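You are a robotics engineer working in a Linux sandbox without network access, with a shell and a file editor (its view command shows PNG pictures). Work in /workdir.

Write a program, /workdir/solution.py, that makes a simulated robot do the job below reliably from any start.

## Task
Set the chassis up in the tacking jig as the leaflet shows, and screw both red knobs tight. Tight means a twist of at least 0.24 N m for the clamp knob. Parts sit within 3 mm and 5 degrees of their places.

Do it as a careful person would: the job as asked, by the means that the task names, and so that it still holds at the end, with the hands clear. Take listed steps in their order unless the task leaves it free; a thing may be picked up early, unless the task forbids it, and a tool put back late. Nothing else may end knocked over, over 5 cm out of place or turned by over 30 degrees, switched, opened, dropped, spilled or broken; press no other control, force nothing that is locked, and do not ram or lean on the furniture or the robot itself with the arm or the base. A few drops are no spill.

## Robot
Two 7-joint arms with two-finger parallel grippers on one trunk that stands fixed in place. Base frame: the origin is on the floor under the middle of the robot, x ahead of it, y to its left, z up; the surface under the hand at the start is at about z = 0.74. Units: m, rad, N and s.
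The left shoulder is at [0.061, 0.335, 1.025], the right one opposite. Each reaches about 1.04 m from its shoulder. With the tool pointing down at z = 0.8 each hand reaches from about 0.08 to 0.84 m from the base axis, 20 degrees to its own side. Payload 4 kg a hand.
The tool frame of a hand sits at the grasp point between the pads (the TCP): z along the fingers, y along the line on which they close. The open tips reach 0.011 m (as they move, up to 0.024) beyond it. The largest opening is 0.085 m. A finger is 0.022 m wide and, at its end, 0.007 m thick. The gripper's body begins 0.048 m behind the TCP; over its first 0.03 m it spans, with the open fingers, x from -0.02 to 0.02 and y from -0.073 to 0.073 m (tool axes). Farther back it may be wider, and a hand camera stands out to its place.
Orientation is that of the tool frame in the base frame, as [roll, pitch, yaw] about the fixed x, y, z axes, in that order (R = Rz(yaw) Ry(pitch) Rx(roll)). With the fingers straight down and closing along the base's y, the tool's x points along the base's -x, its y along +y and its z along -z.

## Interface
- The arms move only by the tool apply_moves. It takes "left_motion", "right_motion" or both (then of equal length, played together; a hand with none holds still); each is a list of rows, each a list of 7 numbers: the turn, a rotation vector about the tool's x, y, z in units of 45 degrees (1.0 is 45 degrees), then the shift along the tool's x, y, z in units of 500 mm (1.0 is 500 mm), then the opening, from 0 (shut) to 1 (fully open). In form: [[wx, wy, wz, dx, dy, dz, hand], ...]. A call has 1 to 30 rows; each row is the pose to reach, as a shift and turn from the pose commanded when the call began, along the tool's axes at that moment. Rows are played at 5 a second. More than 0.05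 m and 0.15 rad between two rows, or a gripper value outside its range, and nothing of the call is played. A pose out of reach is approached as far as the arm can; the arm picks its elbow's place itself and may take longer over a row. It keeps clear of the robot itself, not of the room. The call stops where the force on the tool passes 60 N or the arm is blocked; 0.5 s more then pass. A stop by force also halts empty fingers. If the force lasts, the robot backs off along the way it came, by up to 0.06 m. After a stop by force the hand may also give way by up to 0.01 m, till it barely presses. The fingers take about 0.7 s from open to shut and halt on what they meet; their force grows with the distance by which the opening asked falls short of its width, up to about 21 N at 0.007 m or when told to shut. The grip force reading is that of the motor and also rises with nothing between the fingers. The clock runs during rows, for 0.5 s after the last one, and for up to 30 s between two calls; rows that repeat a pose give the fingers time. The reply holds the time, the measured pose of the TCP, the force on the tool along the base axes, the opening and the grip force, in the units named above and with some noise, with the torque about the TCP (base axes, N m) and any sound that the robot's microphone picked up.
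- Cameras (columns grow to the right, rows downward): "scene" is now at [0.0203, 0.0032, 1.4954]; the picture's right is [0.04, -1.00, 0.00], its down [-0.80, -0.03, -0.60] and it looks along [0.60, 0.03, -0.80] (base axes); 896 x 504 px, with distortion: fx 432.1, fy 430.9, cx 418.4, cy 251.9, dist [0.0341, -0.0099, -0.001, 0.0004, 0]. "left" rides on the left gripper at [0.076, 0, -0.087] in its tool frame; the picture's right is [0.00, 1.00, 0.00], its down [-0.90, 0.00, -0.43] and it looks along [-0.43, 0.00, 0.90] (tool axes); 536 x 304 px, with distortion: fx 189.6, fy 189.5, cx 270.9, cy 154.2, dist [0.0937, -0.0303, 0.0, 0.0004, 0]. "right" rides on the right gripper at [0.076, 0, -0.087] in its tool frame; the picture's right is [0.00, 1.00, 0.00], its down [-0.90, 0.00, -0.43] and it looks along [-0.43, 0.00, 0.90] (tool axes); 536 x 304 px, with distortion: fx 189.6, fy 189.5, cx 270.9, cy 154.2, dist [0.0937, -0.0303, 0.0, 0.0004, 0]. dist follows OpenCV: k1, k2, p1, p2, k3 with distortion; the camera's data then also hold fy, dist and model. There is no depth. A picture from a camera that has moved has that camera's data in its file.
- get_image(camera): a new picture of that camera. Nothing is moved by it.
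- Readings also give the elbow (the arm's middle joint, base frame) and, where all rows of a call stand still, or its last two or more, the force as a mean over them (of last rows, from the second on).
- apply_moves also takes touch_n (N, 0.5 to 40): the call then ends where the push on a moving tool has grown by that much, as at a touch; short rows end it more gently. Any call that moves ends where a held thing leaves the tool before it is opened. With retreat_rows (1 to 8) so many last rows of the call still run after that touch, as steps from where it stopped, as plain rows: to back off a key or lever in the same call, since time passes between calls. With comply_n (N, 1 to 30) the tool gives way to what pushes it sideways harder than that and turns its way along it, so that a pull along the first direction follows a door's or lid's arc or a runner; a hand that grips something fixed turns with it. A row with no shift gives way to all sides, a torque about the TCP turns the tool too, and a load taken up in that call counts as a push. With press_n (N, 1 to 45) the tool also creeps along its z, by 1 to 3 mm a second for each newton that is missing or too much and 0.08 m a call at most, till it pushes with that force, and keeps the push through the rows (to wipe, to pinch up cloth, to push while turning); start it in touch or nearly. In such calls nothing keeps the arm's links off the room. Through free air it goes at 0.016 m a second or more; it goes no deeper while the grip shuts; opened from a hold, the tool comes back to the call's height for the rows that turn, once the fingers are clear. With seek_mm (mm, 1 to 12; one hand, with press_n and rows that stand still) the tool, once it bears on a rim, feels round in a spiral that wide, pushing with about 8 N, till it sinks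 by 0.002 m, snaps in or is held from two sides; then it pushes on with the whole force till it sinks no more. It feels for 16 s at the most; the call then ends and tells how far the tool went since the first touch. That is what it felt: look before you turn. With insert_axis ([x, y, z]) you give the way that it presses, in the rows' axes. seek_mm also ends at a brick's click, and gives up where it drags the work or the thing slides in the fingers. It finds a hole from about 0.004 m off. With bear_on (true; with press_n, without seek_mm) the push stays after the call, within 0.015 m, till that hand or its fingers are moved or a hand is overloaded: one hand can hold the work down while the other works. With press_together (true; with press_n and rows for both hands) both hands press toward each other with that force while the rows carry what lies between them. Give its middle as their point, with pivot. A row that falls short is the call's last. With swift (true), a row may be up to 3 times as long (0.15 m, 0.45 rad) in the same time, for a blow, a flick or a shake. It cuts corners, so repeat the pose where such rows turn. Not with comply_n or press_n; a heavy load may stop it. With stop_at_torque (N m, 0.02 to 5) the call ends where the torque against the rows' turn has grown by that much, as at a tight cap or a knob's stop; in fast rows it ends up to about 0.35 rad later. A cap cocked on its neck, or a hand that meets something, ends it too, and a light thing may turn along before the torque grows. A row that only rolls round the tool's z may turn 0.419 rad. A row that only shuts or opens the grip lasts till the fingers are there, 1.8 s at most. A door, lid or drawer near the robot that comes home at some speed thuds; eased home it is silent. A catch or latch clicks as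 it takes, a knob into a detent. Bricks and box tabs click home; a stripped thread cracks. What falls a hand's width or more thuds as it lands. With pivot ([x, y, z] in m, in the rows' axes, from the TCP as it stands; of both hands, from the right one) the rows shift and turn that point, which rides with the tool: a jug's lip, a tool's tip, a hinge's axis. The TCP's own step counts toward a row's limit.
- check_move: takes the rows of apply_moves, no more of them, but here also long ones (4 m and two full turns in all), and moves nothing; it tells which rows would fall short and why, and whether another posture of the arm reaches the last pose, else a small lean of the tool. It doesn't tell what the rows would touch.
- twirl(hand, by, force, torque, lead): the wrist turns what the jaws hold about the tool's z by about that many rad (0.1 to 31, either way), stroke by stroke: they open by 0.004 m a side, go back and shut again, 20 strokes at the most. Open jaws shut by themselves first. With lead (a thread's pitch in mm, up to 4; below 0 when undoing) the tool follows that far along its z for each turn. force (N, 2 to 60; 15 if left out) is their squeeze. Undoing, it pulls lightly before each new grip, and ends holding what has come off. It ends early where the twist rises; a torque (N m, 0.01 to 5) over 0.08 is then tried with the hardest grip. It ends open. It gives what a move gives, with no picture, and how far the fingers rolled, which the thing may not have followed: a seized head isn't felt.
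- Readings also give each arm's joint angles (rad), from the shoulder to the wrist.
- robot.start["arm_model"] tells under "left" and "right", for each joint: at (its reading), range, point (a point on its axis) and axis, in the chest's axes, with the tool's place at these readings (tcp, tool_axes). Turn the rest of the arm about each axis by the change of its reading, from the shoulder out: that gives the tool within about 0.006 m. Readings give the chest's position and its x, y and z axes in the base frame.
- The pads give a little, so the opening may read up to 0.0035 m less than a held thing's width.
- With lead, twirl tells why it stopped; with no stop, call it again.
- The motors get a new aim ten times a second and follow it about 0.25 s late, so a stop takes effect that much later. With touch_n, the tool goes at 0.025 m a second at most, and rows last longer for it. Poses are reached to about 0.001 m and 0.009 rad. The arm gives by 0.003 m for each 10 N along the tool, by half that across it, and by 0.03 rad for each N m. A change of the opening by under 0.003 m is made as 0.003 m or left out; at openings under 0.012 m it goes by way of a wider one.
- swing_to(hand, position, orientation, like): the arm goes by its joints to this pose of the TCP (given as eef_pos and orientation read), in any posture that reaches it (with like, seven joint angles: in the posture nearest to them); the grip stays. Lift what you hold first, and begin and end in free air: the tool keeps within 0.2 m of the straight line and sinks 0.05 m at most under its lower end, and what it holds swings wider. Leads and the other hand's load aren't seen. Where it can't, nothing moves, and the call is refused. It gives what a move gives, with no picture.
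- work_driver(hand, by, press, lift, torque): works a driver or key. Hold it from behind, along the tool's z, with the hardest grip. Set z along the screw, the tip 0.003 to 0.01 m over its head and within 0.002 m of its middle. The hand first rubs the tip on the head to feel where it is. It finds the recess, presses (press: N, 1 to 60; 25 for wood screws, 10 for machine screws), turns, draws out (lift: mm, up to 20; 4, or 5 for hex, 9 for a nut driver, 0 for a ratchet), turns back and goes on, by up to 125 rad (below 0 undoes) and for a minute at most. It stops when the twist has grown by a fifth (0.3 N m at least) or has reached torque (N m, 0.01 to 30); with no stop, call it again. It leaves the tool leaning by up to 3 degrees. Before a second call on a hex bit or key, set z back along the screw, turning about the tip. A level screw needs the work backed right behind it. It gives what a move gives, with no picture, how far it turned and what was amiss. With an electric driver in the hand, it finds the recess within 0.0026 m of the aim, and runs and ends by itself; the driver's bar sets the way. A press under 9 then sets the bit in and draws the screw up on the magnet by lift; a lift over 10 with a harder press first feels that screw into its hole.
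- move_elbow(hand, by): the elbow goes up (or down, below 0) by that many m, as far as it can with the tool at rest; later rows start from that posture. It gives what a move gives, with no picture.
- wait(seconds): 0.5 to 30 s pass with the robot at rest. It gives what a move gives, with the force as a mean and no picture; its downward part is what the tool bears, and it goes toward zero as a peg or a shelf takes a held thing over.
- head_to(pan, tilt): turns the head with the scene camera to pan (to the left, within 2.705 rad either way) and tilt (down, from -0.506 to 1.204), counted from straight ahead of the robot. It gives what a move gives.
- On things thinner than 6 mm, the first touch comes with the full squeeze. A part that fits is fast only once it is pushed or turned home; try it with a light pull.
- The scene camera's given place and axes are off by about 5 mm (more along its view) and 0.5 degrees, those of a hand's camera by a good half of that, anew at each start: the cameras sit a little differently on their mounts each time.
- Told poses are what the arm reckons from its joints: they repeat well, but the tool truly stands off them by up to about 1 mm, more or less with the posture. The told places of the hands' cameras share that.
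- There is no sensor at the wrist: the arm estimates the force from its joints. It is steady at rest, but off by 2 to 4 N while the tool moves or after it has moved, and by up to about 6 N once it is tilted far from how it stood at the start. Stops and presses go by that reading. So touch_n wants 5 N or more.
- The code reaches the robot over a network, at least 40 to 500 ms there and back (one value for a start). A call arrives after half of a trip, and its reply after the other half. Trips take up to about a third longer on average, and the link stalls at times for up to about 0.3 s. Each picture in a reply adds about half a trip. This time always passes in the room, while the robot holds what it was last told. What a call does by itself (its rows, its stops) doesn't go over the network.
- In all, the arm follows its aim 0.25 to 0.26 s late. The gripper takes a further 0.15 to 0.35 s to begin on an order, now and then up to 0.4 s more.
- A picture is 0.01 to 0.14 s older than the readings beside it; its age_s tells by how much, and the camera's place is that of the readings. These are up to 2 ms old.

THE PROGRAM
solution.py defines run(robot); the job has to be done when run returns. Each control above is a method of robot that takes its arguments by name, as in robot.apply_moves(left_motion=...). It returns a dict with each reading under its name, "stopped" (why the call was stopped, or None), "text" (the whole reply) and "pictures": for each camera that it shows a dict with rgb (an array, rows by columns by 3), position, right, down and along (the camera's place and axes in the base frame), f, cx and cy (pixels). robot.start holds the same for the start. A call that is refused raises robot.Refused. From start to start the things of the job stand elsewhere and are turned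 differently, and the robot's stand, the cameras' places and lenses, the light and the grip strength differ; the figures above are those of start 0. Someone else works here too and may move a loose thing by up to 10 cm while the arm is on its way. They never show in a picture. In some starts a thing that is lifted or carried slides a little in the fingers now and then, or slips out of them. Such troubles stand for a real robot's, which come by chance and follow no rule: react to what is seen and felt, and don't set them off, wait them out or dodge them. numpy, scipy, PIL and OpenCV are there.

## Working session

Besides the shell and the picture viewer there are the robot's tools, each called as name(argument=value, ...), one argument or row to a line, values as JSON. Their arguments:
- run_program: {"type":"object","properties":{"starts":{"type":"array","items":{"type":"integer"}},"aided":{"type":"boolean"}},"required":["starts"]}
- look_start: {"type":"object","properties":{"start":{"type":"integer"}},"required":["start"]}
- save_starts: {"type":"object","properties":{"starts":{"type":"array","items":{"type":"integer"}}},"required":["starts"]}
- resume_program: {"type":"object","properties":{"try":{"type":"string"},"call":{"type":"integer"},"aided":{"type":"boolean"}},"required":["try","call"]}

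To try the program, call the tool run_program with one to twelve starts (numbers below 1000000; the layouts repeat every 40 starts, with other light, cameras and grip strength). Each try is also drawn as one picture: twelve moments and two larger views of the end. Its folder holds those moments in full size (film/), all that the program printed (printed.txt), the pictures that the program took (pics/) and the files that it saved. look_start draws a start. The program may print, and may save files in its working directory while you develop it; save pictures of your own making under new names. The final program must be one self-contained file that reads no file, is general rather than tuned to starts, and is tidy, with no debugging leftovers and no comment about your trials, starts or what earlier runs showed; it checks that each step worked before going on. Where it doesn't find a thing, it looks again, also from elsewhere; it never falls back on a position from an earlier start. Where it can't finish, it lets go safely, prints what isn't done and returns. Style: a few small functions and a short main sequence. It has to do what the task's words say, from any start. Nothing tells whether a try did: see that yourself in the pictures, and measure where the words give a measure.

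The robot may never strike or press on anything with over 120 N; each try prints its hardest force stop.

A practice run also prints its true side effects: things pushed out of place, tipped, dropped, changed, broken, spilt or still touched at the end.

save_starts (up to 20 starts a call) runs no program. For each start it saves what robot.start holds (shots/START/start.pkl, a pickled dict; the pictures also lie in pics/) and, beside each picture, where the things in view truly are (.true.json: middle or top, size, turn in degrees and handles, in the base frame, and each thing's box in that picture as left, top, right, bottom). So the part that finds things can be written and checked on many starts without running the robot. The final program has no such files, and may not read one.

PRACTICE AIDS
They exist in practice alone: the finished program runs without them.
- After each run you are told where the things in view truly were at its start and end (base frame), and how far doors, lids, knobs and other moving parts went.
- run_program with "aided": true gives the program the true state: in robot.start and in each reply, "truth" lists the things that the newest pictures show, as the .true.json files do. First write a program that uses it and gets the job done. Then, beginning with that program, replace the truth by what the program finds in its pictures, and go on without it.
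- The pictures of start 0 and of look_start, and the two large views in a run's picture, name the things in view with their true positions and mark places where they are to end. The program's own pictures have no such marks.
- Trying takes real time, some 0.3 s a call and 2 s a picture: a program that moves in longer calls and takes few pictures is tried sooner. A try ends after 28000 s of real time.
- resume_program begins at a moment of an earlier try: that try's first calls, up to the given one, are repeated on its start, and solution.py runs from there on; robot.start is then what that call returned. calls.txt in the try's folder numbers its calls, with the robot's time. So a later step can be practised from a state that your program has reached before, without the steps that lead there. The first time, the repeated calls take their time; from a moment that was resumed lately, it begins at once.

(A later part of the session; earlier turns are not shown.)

```bash
cd /workdir/dev; cat p0_head.py p1_shapes.py p2_vision.py
```

```text
import collections
import contextlib
import functools

import cv2
import numpy as np
from scipy.spatial.transform import Rotation

X, Y, Z = np.eye(3)
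DEG = np.pi / 180
MM = 0.001


class Trouble(Exception):
    """A step did not work out; the caller may look again and repeat it."""


# ---------------------------------------------------------------- poses

def turn(vector):
    return cv2.Rodrigues(np.asarray(vector, float))[0]


def turn_of(R):
    return Rotation.from_matrix(R).as_rotvec()


def pose(at=(0, 0, 0), R=np.eye(3)):
    T = np.eye(4)
    T[:3, :3], T[:3, 3] = R, at
    return T


def flat(x, y, z, yaw=0.0):
    return pose((x, y, z), turn(yaw * Z))


def inverse(T):
    return pose(-T[:3, :3].T @ T[:3, 3], T[:3, :3].T)


def apply(T, points):
    return np.asarray(points) @ T[:3, :3].T + T[:3, 3]


def shifted(T, by):
    return pose(T[:3, 3] + by, T[:3, :3])


def yaw_of(T):
    return np.arctan2(T[1, 0], T[0, 0])


def tilt_of(T):
    return np.arccos(np.clip(T[2, 2], -1, 1))


def unit(v):
    return v / (np.linalg.norm(v, axis=-1, keepdims=True) + 1e-12)


def wrap(angle):
    return (angle + np.pi) % (2 * np.pi) - np.pi


def tool_axes(heading, lean=(0, 0, 0)):
    """Fingers down with the camera on the side of `heading`, then leaned by a level turn."""
    return turn(lean) @ turn(heading * Z) @ np.diag([1.0, -1.0, -1.0])


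def heading_and_lean(R):
    axis = np.cross(-Z, R[:, 2])
    lean = unit(axis) * np.arctan2(np.linalg.norm(axis), -R[2, 2])
    return yaw_of(turn(-lean) @ R), lean


# ---------------------------------------------------------------- shapes, drawn in mm
# An edge is a row: point, tangent, outward direction, contrast (+1 lighter inside, -1 darker, 0 either).

def line(a, b, out, contrast=0, step=5):
    a, b = np.array(a) * MM, np.array(b) * MM
    n = int(max(np.linalg.norm(b - a) / (step * MM), 2))
    along = (np.arange(n)[:, None] + 0.5) / n
    return np.c_[a + (b - a) * along, np.tile([*unit(b - a), *out, contrast], (n, 1))]


def ring(x, y, z, radius, contrast=0, n=20):
    angle = np.arange(n)[:, None] * 2 * np.pi / n
    out = np.cos(angle) * X + np.sin(angle) * Y
    return np.c_[([x, y, z] + radius * out) * MM, np.cross(Z, out), out, np.full(n, contrast)]


def frame(x, y, z, hx, hy, contrast=0, step=5):
    return np.vstack([line((x - hx, y + s * hy, z), (x + hx, y + s * hy, z), s * Y, contrast, step) for s in (-1, 1)] +
                     [line((x + s * hx, y - hy, z), (x + s * hx, y + hy, z), s * X, contrast, step) for s in (-1, 1)])


def carried(T, edges):
    R = T[:3, :3].T
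    return np.c_[apply(T, edges[:, :3]), edges[:, 3:6] @ R, edges[:, 6:9] @ R, edges[:, 9]]


def box(hx, hy, z0, z1, x=0, y=0):
    return (x, y, (z0 + z1) / 2, hx, hy, abs(z1 - z0) / 2, False)


def rod(radius, z0, z1, x=0, y=0):
    return (x, y, (z0 + z1) / 2, radius, radius, (z1 - z0) / 2, True)


class Shape:
    """Boxes and upright rods, with the edges by which a camera knows them."""

    def __init__(self, solids, marks=(), outlined=False, spacing=4):
        self.solids = [(np.array(s[:3]) * MM, np.array(s[3:6]) * MM, s[6]) for s in solids]
        self.marks = np.vstack([np.zeros((0, 10)), *marks])
        self.outlined = outlined
        self.skins = [self.skin(*solid, spacing * MM) for solid in self.solids]
        self.cloud = np.vstack(self.skins)
        self.height = self.cloud[:, 2].max()
        self.middle = Z * self.height / 2
        self.radius = np.linalg.norm(self.cloud[:, :2], axis=1).max()

    @staticmethod
    def skin(middle, half, is_rod, spacing):
        axes = [np.linspace(-1, 1, int(np.ceil(2 * h / spacing)) + 1) for h in half]
        grid = np.stack(np.meshgrid(*axes), -1).reshape(-1, 3)
        grid = grid[abs(grid).max(1) == 1]
        if is_rod:
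            grid[:, :2] = unit(grid[:, :2]) * abs(grid[:, :2]).max(1, keepdims=True)
        return middle + grid * half

    def blocks(self, points, eye, margin=-0.15 * MM):
        """Which of the sight lines from the points to the eye pass through the shape."""
        way = eye - points
        way[abs(way) < 1e-9] = 1e-9
        hit = np.zeros(len(points), bool)
        for middle, half, is_rod in self.solids:
            p, half = points - middle, half + margin
            t = np.sort([(-half - p) / way, (half - p) / way], axis=0)
            enter, leave = np.maximum(t[0].max(1), 0), np.minimum(t[1].min(1), 1)
            if is_rod:
                a, b = (way[:, :2] ** 2).sum(1), (way[:, :2] * p[:, :2]).sum(1)
                root = np.sqrt(np.maximum(b * b - a * ((p[:, :2] ** 2).sum(1) - half[0] ** 2), 0))
                enter, leave = np.maximum(enter, (-b - root) / a), np.minimum(leave, (root - b) / a)
            hit |= enter < leave
        return hit

    def outline(self, eye):
        """The edges along which the shape stands against its background."""
        edges = []
        for middle, half, is_rod in self.solids:
            (x, y, z), (hx, hy, hz) = middle / MM, half / MM
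            if is_rod:
                edges += [ring(x, y, z + s * hz, hx, n=int(8 + 1.6 * hx)) for s in (-1, 1)]
                to_eye = (eye - middle) * (1, 1, 0)
                angle = np.arccos(min(half[0] / np.linalg.norm(to_eye), 1))
                for out in (turn(s * angle * Z) @ unit(to_eye) for s in (-1, 1)):
                    edges.append(line((x, y, z - hz) + hx * out, (x, y, z + hz) + hx * out, out, step=2))
            else:
                edges += [frame(x, y, z + s * hz, hx, hy, step=3) for s in (-1, 1)]
                edges += [line((x + s * hx, y + t * hy, z - hz), (x + s * hx, y + t * hy, z + hz), X, step=3)
                          for s in (-1, 1) for t in (-1, 1)]
        edges = np.vstack(edges)
        across = unit(np.cross(edges[:, 3:6], edges[:, :3] - eye))
        behind = edges[:, :3] + 0.1 * unit(edges[:, :3] - eye)
        left, right = (self.blocks(behind + s * 0.8 * MM * across, eye, 0) for s in (1, -1))
        edges[:, 6:9] = np.where(left[:, None], -across, across)
        return edges[left != right]

    def edges(self, eye):
        edges = np.vstack([self.outline(eye), self.marks]) if self.outlined else self.marks
        return edges[~self.blocks(edges[:, :3], eye)]


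def tip_length(gap):
    """How far the finger tips reach beyond the TCP at this opening."""
    return np.sqrt(0.057 ** 2 - (gap / 2 - 0.0055) ** 2) - 0.0323


@functools.cache
def gripper(gap_mm):
    """The pads and the rest of a hand, in the tool frame."""
    tip, inner = tip_length(gap_mm * MM) / MM, gap_mm / 2
    pads, rest = [], [box(20, 42, -100, -48), rod(40, -330, -100), box(10, 18, -118, -82, x=-45),
                      box(18, 15, -116, -83, x=82), box(25, 46, -165, -140, x=58)]
    for s in (-1, 1):
        pads += [box(11, 3.5, tip - 38, tip, y=s * (inner + 3.5)), box(8, 3, tip - 38, tip - 7, y=s * (inner + 9.5))]
        rest.append(box(14, 9, tip - 44, tip - 38, y=s * (inner + 10)))
        for k in range(5):
            near, far = max(inner + 1 - k * inner / 4, 1), min(inner + 39 + 10 * k, 64 + 0.14 * gap_mm)
            rest.append(box(14 + min(4 * k, 6), (far - near) / 2, tip - 56 - 12 * k, tip - 44 - 12 * k, y=s * (far + near) / 2))
    return Shape(pads, spacing=5), Shape(rest, spacing=10)


def plate(tabs, body, notch):
    top = [line((s * notch, y, 38), (s * tabs, y, 38), y * Y, step=4) for s in (-1, 1) for y in (-1, 1)]
    ends = [line((x, -0.6, 38), (x, 0.6, 38), np.sign(x) * X) for x in (-tabs, tabs)]
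    return Shape([box(tabs, 1, 19, 38), box(body, 1, 0, 19)], top + ends)


def channel_marks():
    marks = [ring(s * 48, s * 24, 2, 4.5) for s in (-1, 1)]
    marks += [line((s * 80, -46, 2), (s * 80, 46, 2), s * X) for s in (-1, 1)]
    for y, out in ((-50, -Y), (-48, Y), (48, -Y), (50, Y)):
        marks += [line((x - 20, y, 40), (x + 20, y, 40), out) for x in (-48, 0, 48)]
    return marks


SHAPES = {
    'jig': Shape([box(155, 75, -20, 0)] + [rod(4, 0, 80, x=s * 104) for s in (-1, 1)] +
                 [rod(7.5, 0, 5, s * 141, t * 61) for s in (-1, 1) for t in (-1, 1)],
                 [frame(0, 0, 0, 154.7, 74.7, step=8)] +
                 [ring(s * x, s * y, 0, 5.5, -1, 16) for s in (-1, 1) for x, y in ((134, 0), (48, 24))], spacing=5),
    'rack': Shape([box(84, 92, 0, 16)], [frame(0, 0, 16, 84, 92, 1, 8)]),
    'block': Shape([box(105, 55, 0, 18)] + [box(5, 20, 18, 26, x, -25) for x in (26, 78)],
                   [frame(0, 0, 18, 105, 55, 1, 8)] + [ring(x, 28, 18, 5.5, -1, 12) for x in (-78, -26, 26, 78)]),
    'leaflet': Shape([box(212, 96, 0, 6, y=95)] + [box(212, 6, 20 * k, 20 * k + 24, y=6 + 11.5 * k) for k in range(13)],
                     [line((-210, 0, 4), (210, 0, 4), -Y, step=12)] +
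                     [line((s * 210, 0, 4), (s * 210, 190, 4), s * X) for s in (-1, 1)], spacing=500),
    'bin': Shape([box(68, 102, 0, 90)], [line((s * 63, -40, 85), (s * 63, 95, 85), s * X) for s in (-1, 1)] +
                 [line((-63, 95, 85), (63, 95, 85), Y, step=3)], spacing=500),
    'channel': Shape([box(80, 50, 0, 2)] + [box(80, 1, 0, 40, y=y) for y in (-49, 49)], channel_marks()),
    'wall': plate(54, 47.5, 3),
    'divider': plate(54, 47.5, 3),
    'spine': plate(78, 70.5, 0),
    'bar': Shape([box(55, 8, 0, 12)], [frame(0, 0, 12, 55, 8, step=3)], outlined=True),
    'strap': Shape([box(41, 12.5, 0, 10)], [frame(0, 0, 10, 41, 12.5, step=4)] + [ring(x, 0, 10, 5, -1) for x in (-1, 29)],
                   outlined=True),
    'pin': Shape([rod(5, 0, 12), rod(8, 12, 20), rod(4, 20, 40), rod(2.6, 40, 44)], [ring(0, 0, 20, 8)], outlined=True),
    'boss': Shape([rod(8, 0, 16)], [ring(0, 0, z, r, c) for z in (0, 16) for r, c in ((8, 0), (4.4, -1))], outlined=True),
    'post': Shape([rod(5, 0, 12), rod(9, 12, 60), rod(3.7, 60, 68)], outlined=True),
    'washer': Shape([rod(11.5, 0, 4)], [ring(0, 0, 4, 11.3), ring(0, 0, 4, 4.7)], outlined=True),
    'knob': Shape([rod(8.5, 0, 8), rod(16, 8, 20)], [ring(0, 0, 20, 16), ring(0, 0, 20, 4, -1)], outlined=True),
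}

# ---------------------------------------------------------------- pictures

def sample(image, uv):
    uv = uv.astype(np.float32)
    flat_uv = uv.reshape(-1, uv.shape[-2], 2)
    values = cv2.remap(image, flat_uv, None, cv2.INTER_LINEAR, borderMode=cv2.BORDER_CONSTANT)
    return values.reshape(uv.shape[:-1] + image.shape[2:])


def ramp(value, low, high):
    return np.clip((value - low) / (high - low), 0, 1).astype(np.float32)


class View:
    """One picture with its camera. `mount` is the camera's shift and turn from its told place."""

    def __init__(self, picture, mount=np.zeros(6), tool=None, gap=0.085):
        u, _, vt = np.linalg.svd(np.array([picture['right'], picture['down'], picture['along']]).T)
        self.told, self.mount, self.tool, self.gap = pose(picture['position'], u @ vt), mount, tool, gap
        self.focal = np.array([picture['f'], picture.get('fy', picture['f'])])
        self.centre = np.array([picture['cx'], picture['cy']])
        self.dist = np.array(picture.get('dist', np.zeros(5)), float)
        self.rgb = picture['rgb'].astype(np.float32)
        self.size = np.array(self.rgb.shape[1::-1])

    @property
    def camera(self):
        return self.told @ pose(self.mount[:3], turn(self.mount[3:]))

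    @property
    def eye(self):
        return self.camera[:3, 3]

    def project(self, points):
        q = apply(inverse(self.camera), points)
        x, y = np.moveaxis(q[..., :2] / np.maximum(q[..., 2:], 1e-3), -1, 0)
        r = np.minimum(x * x + y * y, 3.0)
        k1, k2, p1, p2, k3 = self.dist
        gain = 1 + r * (k1 + r * (k2 + r * k3))
        uv = [x * gain + 2 * p1 * x * y + p2 * (r + 2 * x * x), y * gain + p1 * (r + 2 * y * y) + 2 * p2 * x * y]
        return np.stack(uv, -1) * self.focal + self.centre

    def rays(self, uv):
        lens = np.c_[np.diag([*self.focal, 0])[:, :2], [*self.centre, 1]]
        xy = cv2.undistortPoints(np.reshape(uv, (-1, 1, 2)).astype(float), lens, self.dist).reshape(-1, 2)
        return np.c_[xy, np.ones(len(xy))] @ self.camera[:3, :3].T

    def on_level(self, uv, z):
        rays = self.rays(uv)
        return self.eye + rays * ((z - self.eye[2]) / np.minimum(rays[:, 2:], -1e-3))

    def behind_hand(self, points, margin):
        if self.tool is None:
            return np.zeros(len(points), bool)
        pads, rest = gripper(round(self.gap / MM))
        points, eye = apply(inverse(self.tool), points), apply(inverse(self.tool), self.eye)
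        eye = eye + 0.03 * unit(points - eye)
        return pads.blocks(points, eye, margin) | rest.blocks(points, eye, margin)

    def clear(self):
        """1 where the picture is not covered by the camera's own hand, else 0."""
        uv = np.stack(np.meshgrid(*(np.arange(1.5, n, 4) for n in self.size)), -1)
        covered = self.behind_hand(self.eye + self.rays(uv), 2 * MM).reshape(uv.shape[:2])
        return cv2.erode(cv2.resize(1 - covered.astype(np.float32), self.size), np.ones((5, 5))).round()

    def shows(self, points):
        return sample(self.clear, self.project(np.reshape(points, (-1, 3)))) > 0.99

    def logs(self):
        """Log colours, counted from the grey of the bench."""
        logs = np.log(self.rgb + 8)
        pixels = logs[::4, ::4][self.clear[::4, ::4] > 0]
        pixels = pixels[np.ptp(pixels, axis=1) <= max(np.percentile(np.ptp(pixels, axis=1), 20), 0.2)]
        return logs - np.median(pixels[pixels.mean(1) <= np.percentile(pixels.mean(1), 70)], axis=0)

    def directions(self):
        """Edge directions as doubled angles, of length 1 where the edge is distinct."""
        gy, gx = np.gradient(cv2.GaussianBlur(np.log(self.rgb + 25), (0, 0), 0.5), axis=(0, 1))
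        doubled = np.dstack([(gx * gx - gy * gy).mean(2), 2 * (gx * gy).mean(2)])
        return doubled / ((gx * gx + gy * gy).mean(2, keepdims=True) + 0.035 ** 2)

    def colours(self):
        """How much each pixel looks like each material, from 0 to 1."""
        light, warm, yellow = self.logs.mean(2), self.logs[..., 0] - self.logs[..., 1], self.logs[..., 1] - self.logs[..., 2]
        around = cv2.medianBlur(np.clip(128 + 60 * light, 0, 255).astype(np.uint8), 5) / np.float32(60)
        speckle = cv2.GaussianBlur(abs(light + 128 / 60 - around), (0, 0), 2)
        return {'blue': ramp(-warm - yellow, 0.25, 0.5),
                'red': ramp(warm - 1.5 * abs(yellow), 0.12, 0.3),
                'copper': ramp(warm - 0.35 * yellow, 0.06, 0.2) * ramp(yellow, 0.15, 0.27),
                'brass': ramp(yellow - warm, 0.28, 0.42),
                'black': ramp(-light, 0.5, 0.9) * ramp(-abs(warm + yellow), -0.7, -0.4),
                'steel': ramp(speckle, 0.01, 0.05) * ramp(-abs(warm + yellow), -0.4, -0.2) * ramp(light, -1.0, -0.6)}


# ---------------------------------------------------------------- fitting edges

def find_edges(view, edges, reach):
    """Looks across each edge for the nearest strong step; gives normals, the steps' offsets and weights."""
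    uv = view.project(edges[:, :3])
    along = unit(view.project(edges[:, :3] + 1e-4 * edges[:, 3:6]) - uv)
    normal = along[:, ::-1] * (1, -1)
    outward = view.project(edges[:, :3] + 1e-4 * edges[:, 6:9]) - uv
    normal[(outward * normal).sum(1) < 0] *= -1
    s = np.arange(-reach - 1, reach + 1.01, 0.5)
    spots = uv[:, None] + s[:, None] * normal[:, None]
    profile = sum(sample(view.rgb, spots + k * along[:, None]) for k in (-0.8, 0, 0.8)) / 3
    drop = profile[:, :-2] - profile[:, 2:]
    step = np.where(edges[:, 9:] == 0, np.sqrt((drop ** 2).mean(2)), drop.mean(2) * edges[:, 9:])
    before, here, after = step[:, :-2], step[:, 1:-1], step[:, 2:]
    merit = np.sqrt(np.maximum(here, 0)) * (here >= before) * (here > after) * np.exp(-0.5 * (s[2:-2] / reach) ** 2)
    best = np.arange(len(uv)), merit.argmax(1)
    bend = np.minimum(before[best] - 2 * here[best] + after[best], -1e-6)
    offset = s[2:-2][best[1]] + np.clip(0.25 * (before[best] - after[best]) / bend, -0.5, 0.5)
    weight = np.clip((here[best] - 2.5) / 8, 0, 1) * (merit[best] > 0)
    return normal, (uv * normal).sum(1) + offset, weight


def fit(views, edges_of, points_of, start, spread, reaches):
    """Bends parameters until modelled edges lie on the pictures' edges.

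    edges_of(x, view) gives the visible edges, points_of(x, view, points) carries them to the base frame.
    Returns the parameters and the share of edges that were found in their place.
    """
    x, share = np.array(start, float), 0.0
    for reach in reaches:
        rows = []
        for view in views:
            edges = edges_of(x, view)
            if len(edges) < 4:
                continue
            normal, target, weight = find_edges(view, carried(points_of(x, view), edges), reach)
            miss = [(view.project(apply(points_of(x + dx, view), edges[:, :3])) * normal).sum(1) - target
                    for dx in (*np.diag(spread) * 1e-3, 0)]
            swell = 0.4 * (edges[:, 9] >= 0)  # blur makes an outline look a little too wide or too narrow
            rows.append(np.c_[(np.array(miss[:-1]) - miss[-1]).T * 1e3, swell, miss[-1], weight])
        if not rows:
            return x, 0.0
        rows = np.vstack(rows)
        J, miss, weight, step = rows[:, :-2], rows[:, -2], rows[:, -1], np.zeros(len(x) + 1)
        for scale in np.geomspace(0.6 * reach, max(0.15 * reach, 0.45), 6):
            w = weight / (1 + ((miss + J @ step) / scale) ** 2) ** 2 / 0.5 ** 2
            step = -np.linalg.solve(J.T @ (J * w[:, None]) + np.eye(len(step)), J.T @ (w * miss) + [*(x - start) / spread, 0])
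        x = x + step[:-1] * spread
        share = np.mean((weight > 0.1) & (abs(miss + J @ step) < 0.8))
    return x, share


def visible_edges(kind, T, view, others=()):
    """The edges of a thing at T, in its own frame, that neither the hand nor other things hide."""
    edges = SHAPES[kind].edges(apply(inverse(T), view.eye))
    points = apply(T, edges[:, :3])
    uv = view.project(points)
    seen = ((uv > 6) & (uv < view.size - 6)).all(1) & ~view.behind_hand(points, 1.5 * MM)
    for other in others:
        back = inverse(other.T)
        seen &= ~SHAPES[other.kind].blocks(apply(back, points), apply(back, view.eye))
    return edges[seen]


def fit_pose(kind, T, views, spread, reaches=(5, 3, 2, 2), others=(), axes=np.eye(3)):
    """Refines T by a shift and a turn in `axes`; spread gives their likely sizes in mm and degrees."""
    middle = apply(T, SHAPES[kind].middle)

    def placed(x, view=None):
        return pose(middle + axes @ x[:3], turn(axes @ x[3:])) @ pose(-middle) @ T

    spread = np.maximum(spread, 1e-3) * np.repeat([MM, DEG], 3)
    x, share = fit(views, lambda x, view: visible_edges(kind, placed(x), view, others), placed, np.zeros(6), spread, reaches)
    return placed(x), share


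# ---------------------------------------------------------------- searching the bench

CELL = 3 * MM
BENCH = np.stack(np.meshgrid(np.arange(0.2, 1.2, CELL), np.arange(-0.75, 0.7, CELL), indexing='ij'), -1)


def level(z):
    return np.dstack([BENCH, np.full(BENCH.shape[:2], z)])


def edge_map(views, z):
    """Edge directions on the level z (as doubled angles), averaged over the views."""
    total, count = 0, 0.3
    for view in views:
        uv = view.project(level(z))
        gray = cv2.GaussianBlur(np.log(sample(view.rgb, uv).mean(2) + 15), (0, 0), 0.7)
        valid = cv2.erode(sample(view.clear, uv), np.ones((5, 5))) > 0.99
        weight = valid * np.minimum(view.focal[0] * CELL / np.linalg.norm(level(z) - view.eye, axis=2) / 1.5, 1) ** 2
        gx, gy = np.gradient(gray)
        total = total + weight * (gx + 1j * gy) ** 2 / (gx * gx + gy * gy + 0.025 ** 2)
        count = count + weight
    return cv2.GaussianBlur(np.dstack([total.real / count, total.imag / count]).astype(np.float32), (0, 0), 0.8)


def search_bench(edges, views, z, yaws, allowed=1):
    """The best allowed place on the bench for level edges whose frame lies at height z, with its score."""
    heights = edges[:, 2].round(4)
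    maps = {h: edge_map(views, z + h) for h in np.unique(heights)}
    half = int(np.linalg.norm(edges[:, :2], axis=1).max() / CELL) + 2
    best = (-1, None)
    for yaw in yaws:
        turned, score = carried(flat(0, 0, 0, yaw * DEG), edges), 0
        for h, directions in maps.items():
            chosen = turned[heights == h]
            doubled = (chosen[:, 6] + 1j * chosen[:, 7]) ** 2
            kernel = np.zeros((2 * half + 1, 2 * half + 1, 2), np.float32)
            np.add.at(kernel, tuple((chosen[:, :2] / CELL + half).round().astype(int).T), np.c_[doubled.real, doubled.imag])
            score = score + sum(cv2.filter2D(directions[..., k], -1, kernel[..., k], borderType=cv2.BORDER_CONSTANT) for k in (0, 1))
        score = score * allowed / len(edges)
        cell = np.unravel_index(score.argmax(), score.shape)
        best = max(best, (score[cell], flat(*BENCH[cell], z, yaw * DEG)), key=lambda found: found[0])
    return best
```

```bash
cd /workdir/dev; cat p3_arm.py p4_find.py p5_plan.py
```

```text
# ---------------------------------------------------------------- arms

UPPER_ARM, FOREARM, WRIST_TO_TCP, REACH = 0.4208, 0.3143, 0.3095, 0.728
WIDE = 0.085
EASY_POSTURE = [-1.05, 0.57, -0.63, 1.52, 0.35, 1.17, 0.35]


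class Arm:
    """One arm: where it is, what it can reach, and its plain moves."""

    def __init__(self, robot, side):
        self.robot, self.side, self.sign = robot, side, 1 if side == 'left' else -1
        self.shoulder = np.add(robot.start['chest position'], robot.start['arm_model'][side]['point'][1])
        self.home, self.parked = pose((0.44, self.sign * 0.62, 0.95), tool_axes(0)), False
        self.mount = np.zeros(6)
        self.load, self.hold = None, None
        self.read(robot.start)
        self.aim, self.opening = self.T.copy(), min(self.gap, WIDE)
        self.tool_from_camera = inverse(View(robot.start['pictures'][side]).told) @ self.T

    def read(self, reply):
        def get(name):
            return np.array(reply[f'{self.side}_{name}'], float)
        self.T = pose(get('eef_pos'), Rotation.from_euler('xyz', get('orientation')).as_matrix())
        self.gap, self.joints = float(get('finger_gap')), get('joint angles')
        self.force, self.reply = get('ft_force'), reply  #DBG

    def wrist(self, T):
        return T[..., :3, 3] - WRIST_TO_TCP * T[..., :3, 2] - self.shoulder

    def elbow(self, T):
        wrist = self.wrist(T)
        reach = np.linalg.norm(wrist, axis=-1, keepdims=True)
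        along = np.minimum((reach ** 2 + UPPER_ARM ** 2 - FOREARM ** 2) / (2 * reach), UPPER_ARM)
        return along * wrist / reach + np.sqrt(UPPER_ARM ** 2 - along ** 2) * unit(Z - wrist * wrist[..., 2:] / reach ** 2)

    def posture(self, T):
        """Shoulder-to-wrist distance, wrist bend and hand roll at tool poses, with the elbow up."""
        wrist = self.wrist(T)
        x, y, z = np.einsum('...i,...ij->j...', unit(wrist - self.elbow(T)), T[..., :3, :3])
        return np.linalg.norm(wrist, axis=-1), np.arccos(np.clip(z, -1, 1)), np.arctan2(y, x)

    def elbow_lead(self, T):
        """How far the elbow is out from over the shoulder, where the arm may turn into its mirrored posture."""
        return (self.elbow(T) * unit(self.wrist(T) * (1, 1, 0))).sum(-1)

    def reaches(self, T, slack=0.0):
        reach, bend, roll = self.posture(T)
        return ((0.27 < reach) & (reach < REACH + 1e-4) & (18 * DEG - slack < bend) & (bend < 112 * DEG + slack / 2) &
                (abs(roll) < 142 * DEG + 2 * slack))

    def drawn_in(self, T):
        """T, moved level toward the shoulder if it lies beyond reach."""
        wrist = self.wrist(T)
        excess = np.linalg.norm(wrist[:2]) - np.sqrt(REACH ** 2 - wrist[2] ** 2)
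        return shifted(T, -max(excess, 0) * unit(wrist * (1, 1, 0)))

    def between(self, A, B, step=0.04):
        """Rows from A to B that turn the hand the way round that its last joint allows."""
        (h0, l0), (h1, l1) = heading_and_lean(A[:3, :3]), heading_and_lean(B[:3, :3])
        rolled = -self.sign * self.joints[6] if A is self.aim else 0
        roll = rolled + wrap(self.posture(A)[2] - rolled)
        free = self.posture(B)[2] - roll
        spin = free + wrap(h1 - h0 - free)
        n = int(max(np.linalg.norm(B[:3, 3] - A[:3, 3]) / step, np.hypot(spin, np.linalg.norm(l1 - l0)) / 0.125)) + 1
        return [self.drawn_in(pose(A[:3, 3] + (B[:3, 3] - A[:3, 3]) * t, tool_axes(h0 + spin * t, l0 + (l1 - l0) * t)))
                for t in np.arange(1, n + 1) / n]

    def call(self, control, aim, **arguments):
        """Calls a control that is to end at the aim; tells why the robot stopped it, if it did."""
        try:
            reply = getattr(self.robot, control)(**arguments)
        except self.robot.Refused as refusal:
            raise Trouble(f'the robot refused a move: {refusal}') from None
        self.read(reply)
        shift, twist = self.T[:3, 3] - aim[:3, 3], turn_of(self.T[:3, :3] @ aim[:3, :3].T)
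        # The arm ends a little off its aim anyway; only a clear miss means that the commanded pose has changed.
        self.aim = pose(self.T[:3, 3] - shift * (abs(shift) < 0.7 * MM), turn(-twist * (abs(twist) < 0.007)) @ self.T[:3, :3])
        return reply['stopped']

    def play(self, path, **options):
        """Plays tool poses as rows; tells why the robot stopped them, if it did."""
        for poses in np.array_split(path, -(-len(path) // 24)):
            steps = inverse(self.aim) @ poses
            rows = np.c_[turn_of(steps[:, :3, :3]) / (45 * DEG), steps[:, :3, 3] / 0.5, np.full(len(steps), self.opening / WIDE)]
            stopped = self.call('apply_moves', poses[-1], **{f'{self.side}_motion': rows.tolist()}, **options)
            if self.load and self.gap < MM:
                kind, self.load = self.load.kind, None
                raise Trouble(f'the {kind} slipped out of the fingers')
            if stopped:
                return stopped

    def move(self, T, step=0.04, **options):
        return self.play(self.between(self.aim, T, step), **options)

    def grip(self, opening):
        self.opening = min(opening, WIDE)
        self.play([self.aim])

    def swing_home(self):
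        self.call('swing_to', self.home, hand=self.side, position=self.home[:3, 3].tolist(), orientation=[np.pi, 0, 0],
                  like=EASY_POSTURE)

    def look(self):
        view = View(self.robot.get_image(camera=self.side)['pictures'][self.side], self.mount, gap=self.gap)
        self.T = view.tool = view.told @ self.tool_from_camera
        return view


# ---------------------------------------------------------------- finding the things

def calibrate(views, jig):
    """Fits the mount that these views of one camera share, together with the jig's pose."""
    mount = views[0].mount

    def placed(x, view):
        mount[:] = x[4:]
        return shifted(jig, x[:3]) @ flat(0, 0, 0, x[3])

    x, share = fit(views, lambda x, view: visible_edges('jig', placed(x, view), view), placed, np.zeros(10),
                   np.array([8 * MM, 8 * MM, 0.3 * MM, 2 * DEG] + [3 * MM] * 3 + [0.4 * DEG] * 3), (9, 7, 5, 3, 2, 2, 2))
    return placed(x, None), share


MATERIAL = {'bar': 'copper', 'strap': 'blue', 'knob': 'red', 'boss': 'brass', 'post': 'black', 'pin': 'steel', 'washer': 'steel'}
TABLE = 0.74


class Thing:
    def __init__(self, kind, T):
        self.kind, self.T, self.placed = kind, T, False

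    @property
    def middle(self):
        return apply(self.T, SHAPES[self.kind].middle)

    @property
    def cloud(self):
        return apply(self.T, SHAPES[self.kind].cloud)


def cells(points, size):
    return (points[..., :2] - BENCH[0, 0]) / size


def height_map(things):
    """The height of the topmost thing over each square millimetre of the bench."""
    heights = np.full(np.multiply(BENCH.shape[:2], round(CELL / MM)), TABLE, np.float32)
    skins = [apply(thing.T, skin) for thing in things for skin in SHAPES[thing.kind].skins]
    for skin in sorted(skins, key=lambda points: points[:, 2].max()):
        hull = cv2.convexHull((cells(skin, MM)[:, ::-1] * 16).round().astype(np.int32))
        cv2.fillConvexPoly(heights, hull, float(skin[:, 2].max()), shift=4)
    return heights


def widened(heights, margin):
    return cv2.dilate(heights, cv2.getStructuringElement(cv2.MORPH_ELLIPSE, (2 * round(margin / MM) + 1,) * 2))


def height_at(heights, points):
    index = np.clip(cells(points, MM).round().astype(int), 0, np.subtract(heights.shape, 1))
    return heights[index[..., 0], index[..., 1]]


def colour_maps(views, z, screens=()):
    """How much the level z looks like each material, averaged over the views that the screens leave free."""
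    total, count, points = dict.fromkeys(views[0].colours, 0), 0.2, level(z)
    for view in views:
        uv = view.project(points)
        weight = sample(view.clear, uv) * np.minimum(0.36 / np.linalg.norm(points - view.eye, axis=2), 1) ** 3
        for screen in screens:
            corners = apply(screen.T, SHAPES[screen.kind].cloud) - view.eye
            shadow = view.eye + corners * np.clip((z - view.eye[2]) / np.minimum(corners[:, 2:], -1e-3), 1, 10)
            cv2.fillConvexPoly(weight, cv2.convexHull(cells(shadow, CELL)[:, ::-1].round().astype(np.int32)), 0)
        total = {name: total[name] + weight * sample(view.colours[name], uv) for name in total}
        count = count + weight
    return {name: total[name] / count for name in total}


def likely_spots(kind, maps, allowed, count):
    """The allowed places where the material of this kind is densest, or stands out most from what is around."""
    blur = max(0.3 * SHAPES[kind].radius, 4 * MM) / CELL
    near_by, around = (np.array([cv2.GaussianBlur(colours[MATERIAL[kind]], (0, 0), b) for colours in maps]) for b in (blur, 4 * blur))
    spots = []
    for density in (near_by.max(0), (near_by - 0.8 * around).max(0)):
        peaks = allowed & (density == cv2.dilate(density, np.ones((9, 9)))) & (density > 0.04)
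        spots += [spot for spot in BENCH[peaks][np.argsort(-density[peaks])[:count]]
                  if all(np.linalg.norm(spot - other) > 0.007 for other in spots)]
    return spots


def resting_poses(kind):
    """The ways in which a thing can rest over the origin of a level floor."""
    shape = SHAPES[kind]
    turns = {'bar': range(0, 180, 6), 'strap': range(0, 360, 8)}.get(kind, [0])
    axes = [turn(yaw * DEG * Z) for yaw in turns]
    if kind in ('pin', 'boss', 'post'):
        axes += [turn(yaw * DEG * Z) @ turn(90 * DEG * Y) for yaw in range(0, 180 if kind == 'boss' else 360, 15)]
    return [pose(-R @ shape.middle * (1, 1, 0) - Z * (shape.cloud @ R[2]).min(), R) for R in axes]


def likeness(kind, T, views, others, shifts=np.zeros((1, 3))):
    """How well edges and colour in the views agree with a thing at T plus each of the shifts."""
    total, count = np.zeros(len(shifts)), 10.0
    for view in views:
        edges = carried(T, visible_edges(kind, T, view, others))
        if len(edges) < 4:
            continue
        uv = view.project(edges[:, :3])
        along = unit(view.project(edges[:, :3] + 1e-4 * edges[:, 3:6]) - uv) @ (1, 1j)
        moved = (view.project(edges[:, :3].mean(0) + shifts) - view.project(edges[:, :3].mean(0)))[:, None]
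        sharp = -(sample(view.directions, uv + moved) @ (1, 1j) * along.conj() ** 2).real
        inside = view.project(edges[:, :3] + 2.5 * MM * edges[:, 6:9] * np.where(edges[:, 9:] < 0, 1, -1))
        total += (0.7 * sharp + 0.3 * sample(view.colours[MATERIAL[kind]], inside + moved)).sum(1)
        count += len(edges)
    return total / count


def best_views(views, point, count):
    return sorted((view for view in views if view.shows(point)[0]), key=lambda view: np.linalg.norm(view.eye - point))[:count]


def near(things, point, distance):
    return [thing for thing in things if np.linalg.norm((thing.middle - point)[:2]) < distance + SHAPES[thing.kind].radius]


def apart(kind, A, B):
    """The farthest that any point of a thing moves between two poses."""
    return np.linalg.norm(apply(A, SHAPES[kind].cloud) - apply(B, SHAPES[kind].cloud), axis=1).max()


def settle(kind, T, views, others):
    """Fits a thing as resting level, or as clearly tilted where that agrees better with the views."""
    T, share = fit_pose(kind, T, views, (3, 3, 0.3, 0, 0, 8), (3, 2, 2), others)
    tilted, better = fit_pose(kind, T, views, (3, 3, 3, 10, 10, 8), (4, 3, 2, 2), others)
    return tilted if better > share + 0.1 and len(views) > 1 and apart(kind, T, tilted) > 2.5 * MM else T


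def recognise(kind, spot, views, things, heights):
    """The best pose for a thing of this kind close to the spot, with its likeness."""
    span = 0.5 * SHAPES[kind].radius + 8 * MM
    grid = np.stack(np.meshgrid(np.arange(-span, span, 1.5 * MM), np.arange(-12, 13, 1.5) * MM, 0), -1).reshape(-1, 3)
    floors = np.unique(height_at(heights, np.append(spot, 0) + grid).round(3))[:3]
    point = np.append(spot, floors[0] + 8 * MM)
    views, others = best_views(views, point, 5), near(things, point, 0.05)
    found = []
    for rest in resting_poses(kind):
        T = shifted(rest, [*spot, floors[0]])
        shifts = np.vstack([apply(flat(0, 0, floor - floors[0], np.arctan2(-T[0, 1], T[1, 1])), grid) for floor in floors])
        score = likeness(kind, T, views, [], shifts)
        found.append((score.max(), shifted(T, shifts[score.argmax()])))
    fits = [settle(kind, T, views, others) for _, T in sorted(found, key=lambda f: -f[0])[:2]]
    return max(((likeness(kind, T, views, others)[0], T) for T in fits), key=lambda f: f[0])


# ---------------------------------------------------------------- planning grips

# Width between the pads, the plane midway between them, and the patch that they can touch: half length, foot, top (mm).
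GRIPS = {'bar': (16, 0, 54, 0, 12), 'strap': (25, 0, 40, 0, 10), 'channel': (2, 49, 19, 14, 40),
         'wall': (2, 0, 47, 0, 38), 'divider': (2, 0, 47, 0, 38), 'spine': (2, 0, 70, 0, 38),
         'pin': (16, 0, 0, 12, 20), 'boss': (16, 0, 0, 0, 16), 'post': (18, 0, 0, 12, 60),
         'washer': (23, 0, 0, 0, 4), 'knob': (32, 0, 0, 8, 20)}
ROUND = ('pin', 'boss', 'post', 'washer', 'knob')
MOVABLE = ('bar', 'strap', 'pin', 'boss', 'post', 'knob', 'channel')
PLATES = ('wall', 'divider', 'spine')
Plan = collections.namedtuple('Plan', 'arm start opening cost pick place', defaults=[None])


@functools.cache
def symmetries(kind):
    """The turns that leave a part looking the same."""
    yaws = range(0, 360, 15) if kind in ROUND else [0] if kind == 'strap' else [0, 180]
    turns = [flat(0, 0, 0, yaw * DEG) for yaw in yaws]
    if kind in ('bar', 'strap', 'boss', 'washer'):
        turns += [T @ pose(Z * SHAPES[kind].height, turn(np.pi * X)) for T in turns]
    return np.array(turns)


@functools.cache
def grips(kind):
    """Tool poses in the part's frame that hold it, each with a cost for a small or lopsided hold."""
    width, plane, half, foot, top = np.array(GRIPS[kind]) * MM
    patch = np.stack(np.meshgrid(np.arange(-half, half + 1e-6, 2 * MM), plane, np.arange(foot + MM / 2, top, MM)), -1).reshape(-1, 3)
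    ample = (10 if half else 1) * min(top - foot, 0.024) / MM
    steps = int((half + 0.01) / (4 * MM))
    tips = np.stack(np.meshgrid(np.arange(-steps, steps + 1) * 4 * MM, plane,
                                np.arange(max(foot - 0.0045, top - 0.028), top + 0.008, (1 if top - foot < 0.02 else 3) * MM)), -1).reshape(-1, 3)
    poses, costs, most = [], [], 135 if kind in ROUND else 60
    for side in [0] if kind in ROUND else [0, np.pi]:
        for pitch in [-4, 4, *np.arange(-most, most + 1, 7.5)]:
            R = tool_axes(side, Y * pitch * DEG)
            on_pad = (patch - tips[:, None]) @ R
            touched = (abs(on_pad[..., 0]) < 0.01) & (abs(on_pad[..., 2] + 0.019) < 0.018)
            count = np.maximum(touched.sum(1), 1)
            lopsided, off_pad = (touched * patch[:, 0]).sum(1) / count, (touched * on_pad[..., 0]).sum(1) / count
            cost = 2 * np.maximum(1 - count / ample, 0) ** 2 + (lopsided / 0.04) ** 2 + 0.4 * (off_pad / 0.008) ** 2 + 2 * (top - tips[:, 2])
            good = count > 0.24 * ample
            poses += [pose(tip - R[:, 2] * tip_length(width), R) for tip in tips[good]]
            costs += list(cost[good])
    return np.array(poses), np.array(costs)


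class Room:
    """Tells where a hand has room to come down on a part; the tighter the margins, the higher the cost."""

    def __init__(self, others, part):
        around, with_part = height_map(others), height_map(others + [part])
        self.maps = [(widened(around, pads * MM), widened(with_part, rest * MM), cost)
                     for pads, rest, cost in ((1, 1, 4), (2, 5, 0.7), (4, 9, 0))]

    def tips_free(self, poses, width):
        tips = np.array([[x, y * (width / 2 + 3 * MM), tip_length(width)] for x in (-0.011, 0.011) for y in (-1, 1)])
        return above(self.maps[0][0], poses, tips, MM)

    def cost(self, poses, width, opening):
        pads, rest = gripper(round(opening / MM))
        pads = pads.cloud + Z * (tip_length(width) - tip_length(opening))
        costs, free = np.full(len(poses), np.inf), np.ones(len(poses), bool)
        for for_pads, for_rest, cost in self.maps:
            free[free] = above(for_pads, poses[free], pads, MM) & above(for_rest, poses[free], rest.cloud, 4 * MM)
            costs[free] = cost
        return costs


def above(heights, poses, cloud, gap):
    points = cloud @ np.swapaxes(poses[..., :3, :3], -1, -2) + poses[..., None, :3, 3]
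    return (points[..., 2] > height_at(heights, points) + gap).all(-1)


def strain(arm, poses, easy_lean, rise):
    """A cost for leaning, rolling and stretching at tool poses; infinite where they or the way up are out of reach."""
    lean, camera_low = np.arccos(np.clip(-poses[..., 2, 2], -1, 1)), np.maximum(-poses[..., 2, 0], 0)
    reach, _, roll = arm.posture(poses)
    raised = poses.copy()
    raised[..., 2, 3] += rise
    cost = (lean / easy_lean) ** 2 + camera_low ** 2 + 0.04 * roll ** 2 + 0.3 * ramp(reach, 0.70, REACH)
    return np.where(arm.reaches(poses) & arm.reaches(raised) & (lean < 61 * DEG), cost, np.inf)


def swings(part):
    """The pose of a part, then poses into which closing fingers swing it; each with the width to span and a cost."""
    width, _, _, foot, top = np.array(GRIPS[part.kind]) * MM
    yield part.T, width, 0
    if part.kind == 'spine':
        for roll in (2, -2, 4, -4, 6, -6):
            yield part.T @ pose(R=turn(roll * DEG * X)), width + 0.004, (roll / 5) ** 2
    elif part.kind in ('bar', 'strap') or (part.kind in ROUND and abs(part.T[2, 2]) < 0.5):
        pivot = apply(part.T, Z * (foot + top) / 2)
        for yaw in np.array([15, -15, 30, -30, 45, -45]) * DEG:
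            yield flat(*pivot, yaw) @ pose(-pivot) @ part.T, (width + 0.026 * abs(np.sin(yaw))) / np.cos(yaw), 2 + 4 * yaw ** 2


def reach_costs(arm, tools, room, width, easy_lean, rise):
    free, costs = tools[..., 2, 2] < -0.48, np.full(tools.shape[:2], np.inf)
    free[free] = room.tips_free(tools[free], width)
    costs[free] = strain(arm, tools[free], easy_lean, rise)
    return costs


def cheapest_grip(costs, ends, width, opening, limit):
    """The grip under the cost limit that leaves the hand room at both ends, as (cost, pick, place), or None."""
    bound, best = costs + sum(strains.min(1) for _, _, strains in ends), None
    for k in np.argsort(bound)[:3000]:
        if bound[k] >= limit - 0.02:
            break
        total, chosen = costs[k], []
        for tools, room, strains in ends:
            usable = np.isfinite(strains[k])
            options = strains[k][usable] + room.cost(tools[k][usable], width, opening)
            total += options.min()
            chosen.append(tools[k][usable][options.argmin()])
            if total >= limit:
                break
        else:
            limit, best = total, (total, *chosen)
    return best


def release_height(kind, entry):
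    """How far above its target a part leaves the fingers, or a knob meets its stud."""
    return entry if kind == 'knob' and entry else 0.003 if kind in ('boss', 'washer') else 0


def plan_transfer(arms, part, others, target=None, entry=None):
    """The easiest way for an arm to take the part, and to set it at the target if there is one; None if there is no way.

    A seat in the jig has an entry height, a place on the table has none.
    """
    kind, width, floor = part.kind, GRIPS[part.kind][0] * MM, height_map(others)
    poses, costs = grips(kind)
    if kind == 'knob' and entry:
        on_axis = abs(poses[:, 0, 3] + (poses[:, 2, 3] - 0.014) * poses[:, 0, 2]) < MM
        costs = np.where(on_axis & (poses[:, 2, 2] < -np.cos(8 * DEG)), costs + (poses[:, 0, 2] / 0.07) ** 2, np.inf)
    at_target = {arm: [] for arm in arms}
    if target is not None:
        easy_lean, way_in = (30 * DEG, entry - release_height(kind, entry) + 0.006) if entry else (45 * DEG, 0.02)
        target = shifted(target, Z * release_height(kind, entry))
        places, room = target @ symmetries(kind) @ poses[:, None], Room(others, Thing(kind, target))
        at_target = {arm: [(places, room, reach_costs(arm, places, room, width, easy_lean, way_in))] for arm in arms}
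    best, room = None, Room(others, part)
    for start, span, extra in swings(part):
        if extra >= 2 and kind not in ROUND:
            costs = np.where(abs(poses[:, 0, 3] + tip_length(width) * poses[:, 0, 2]) < 0.013, costs, np.inf)
        if (best and extra >= best.cost) or (extra >= 2 and not above(floor, start, SHAPES[kind].cloud, -3 * MM)):
            continue
        picks = start @ symmetries(kind) @ poses[:, None]
        for arm in arms:
            ends = [(picks, room, reach_costs(arm, picks, room, width, 45 * DEG, 0.025))] + at_target[arm]
            for opening, tight in ((max(span + 0.011, 0.014), 0), (max(span + 0.006, 0.012), 0.5)):
                found = cheapest_grip(costs + extra + tight, ends, width, opening, best.cost if best else np.inf)
                if found:
                    best = Plan(arm, start, opening, *found)
    return best


def cost_of(plan):
    return plan.cost if plan else 99
```

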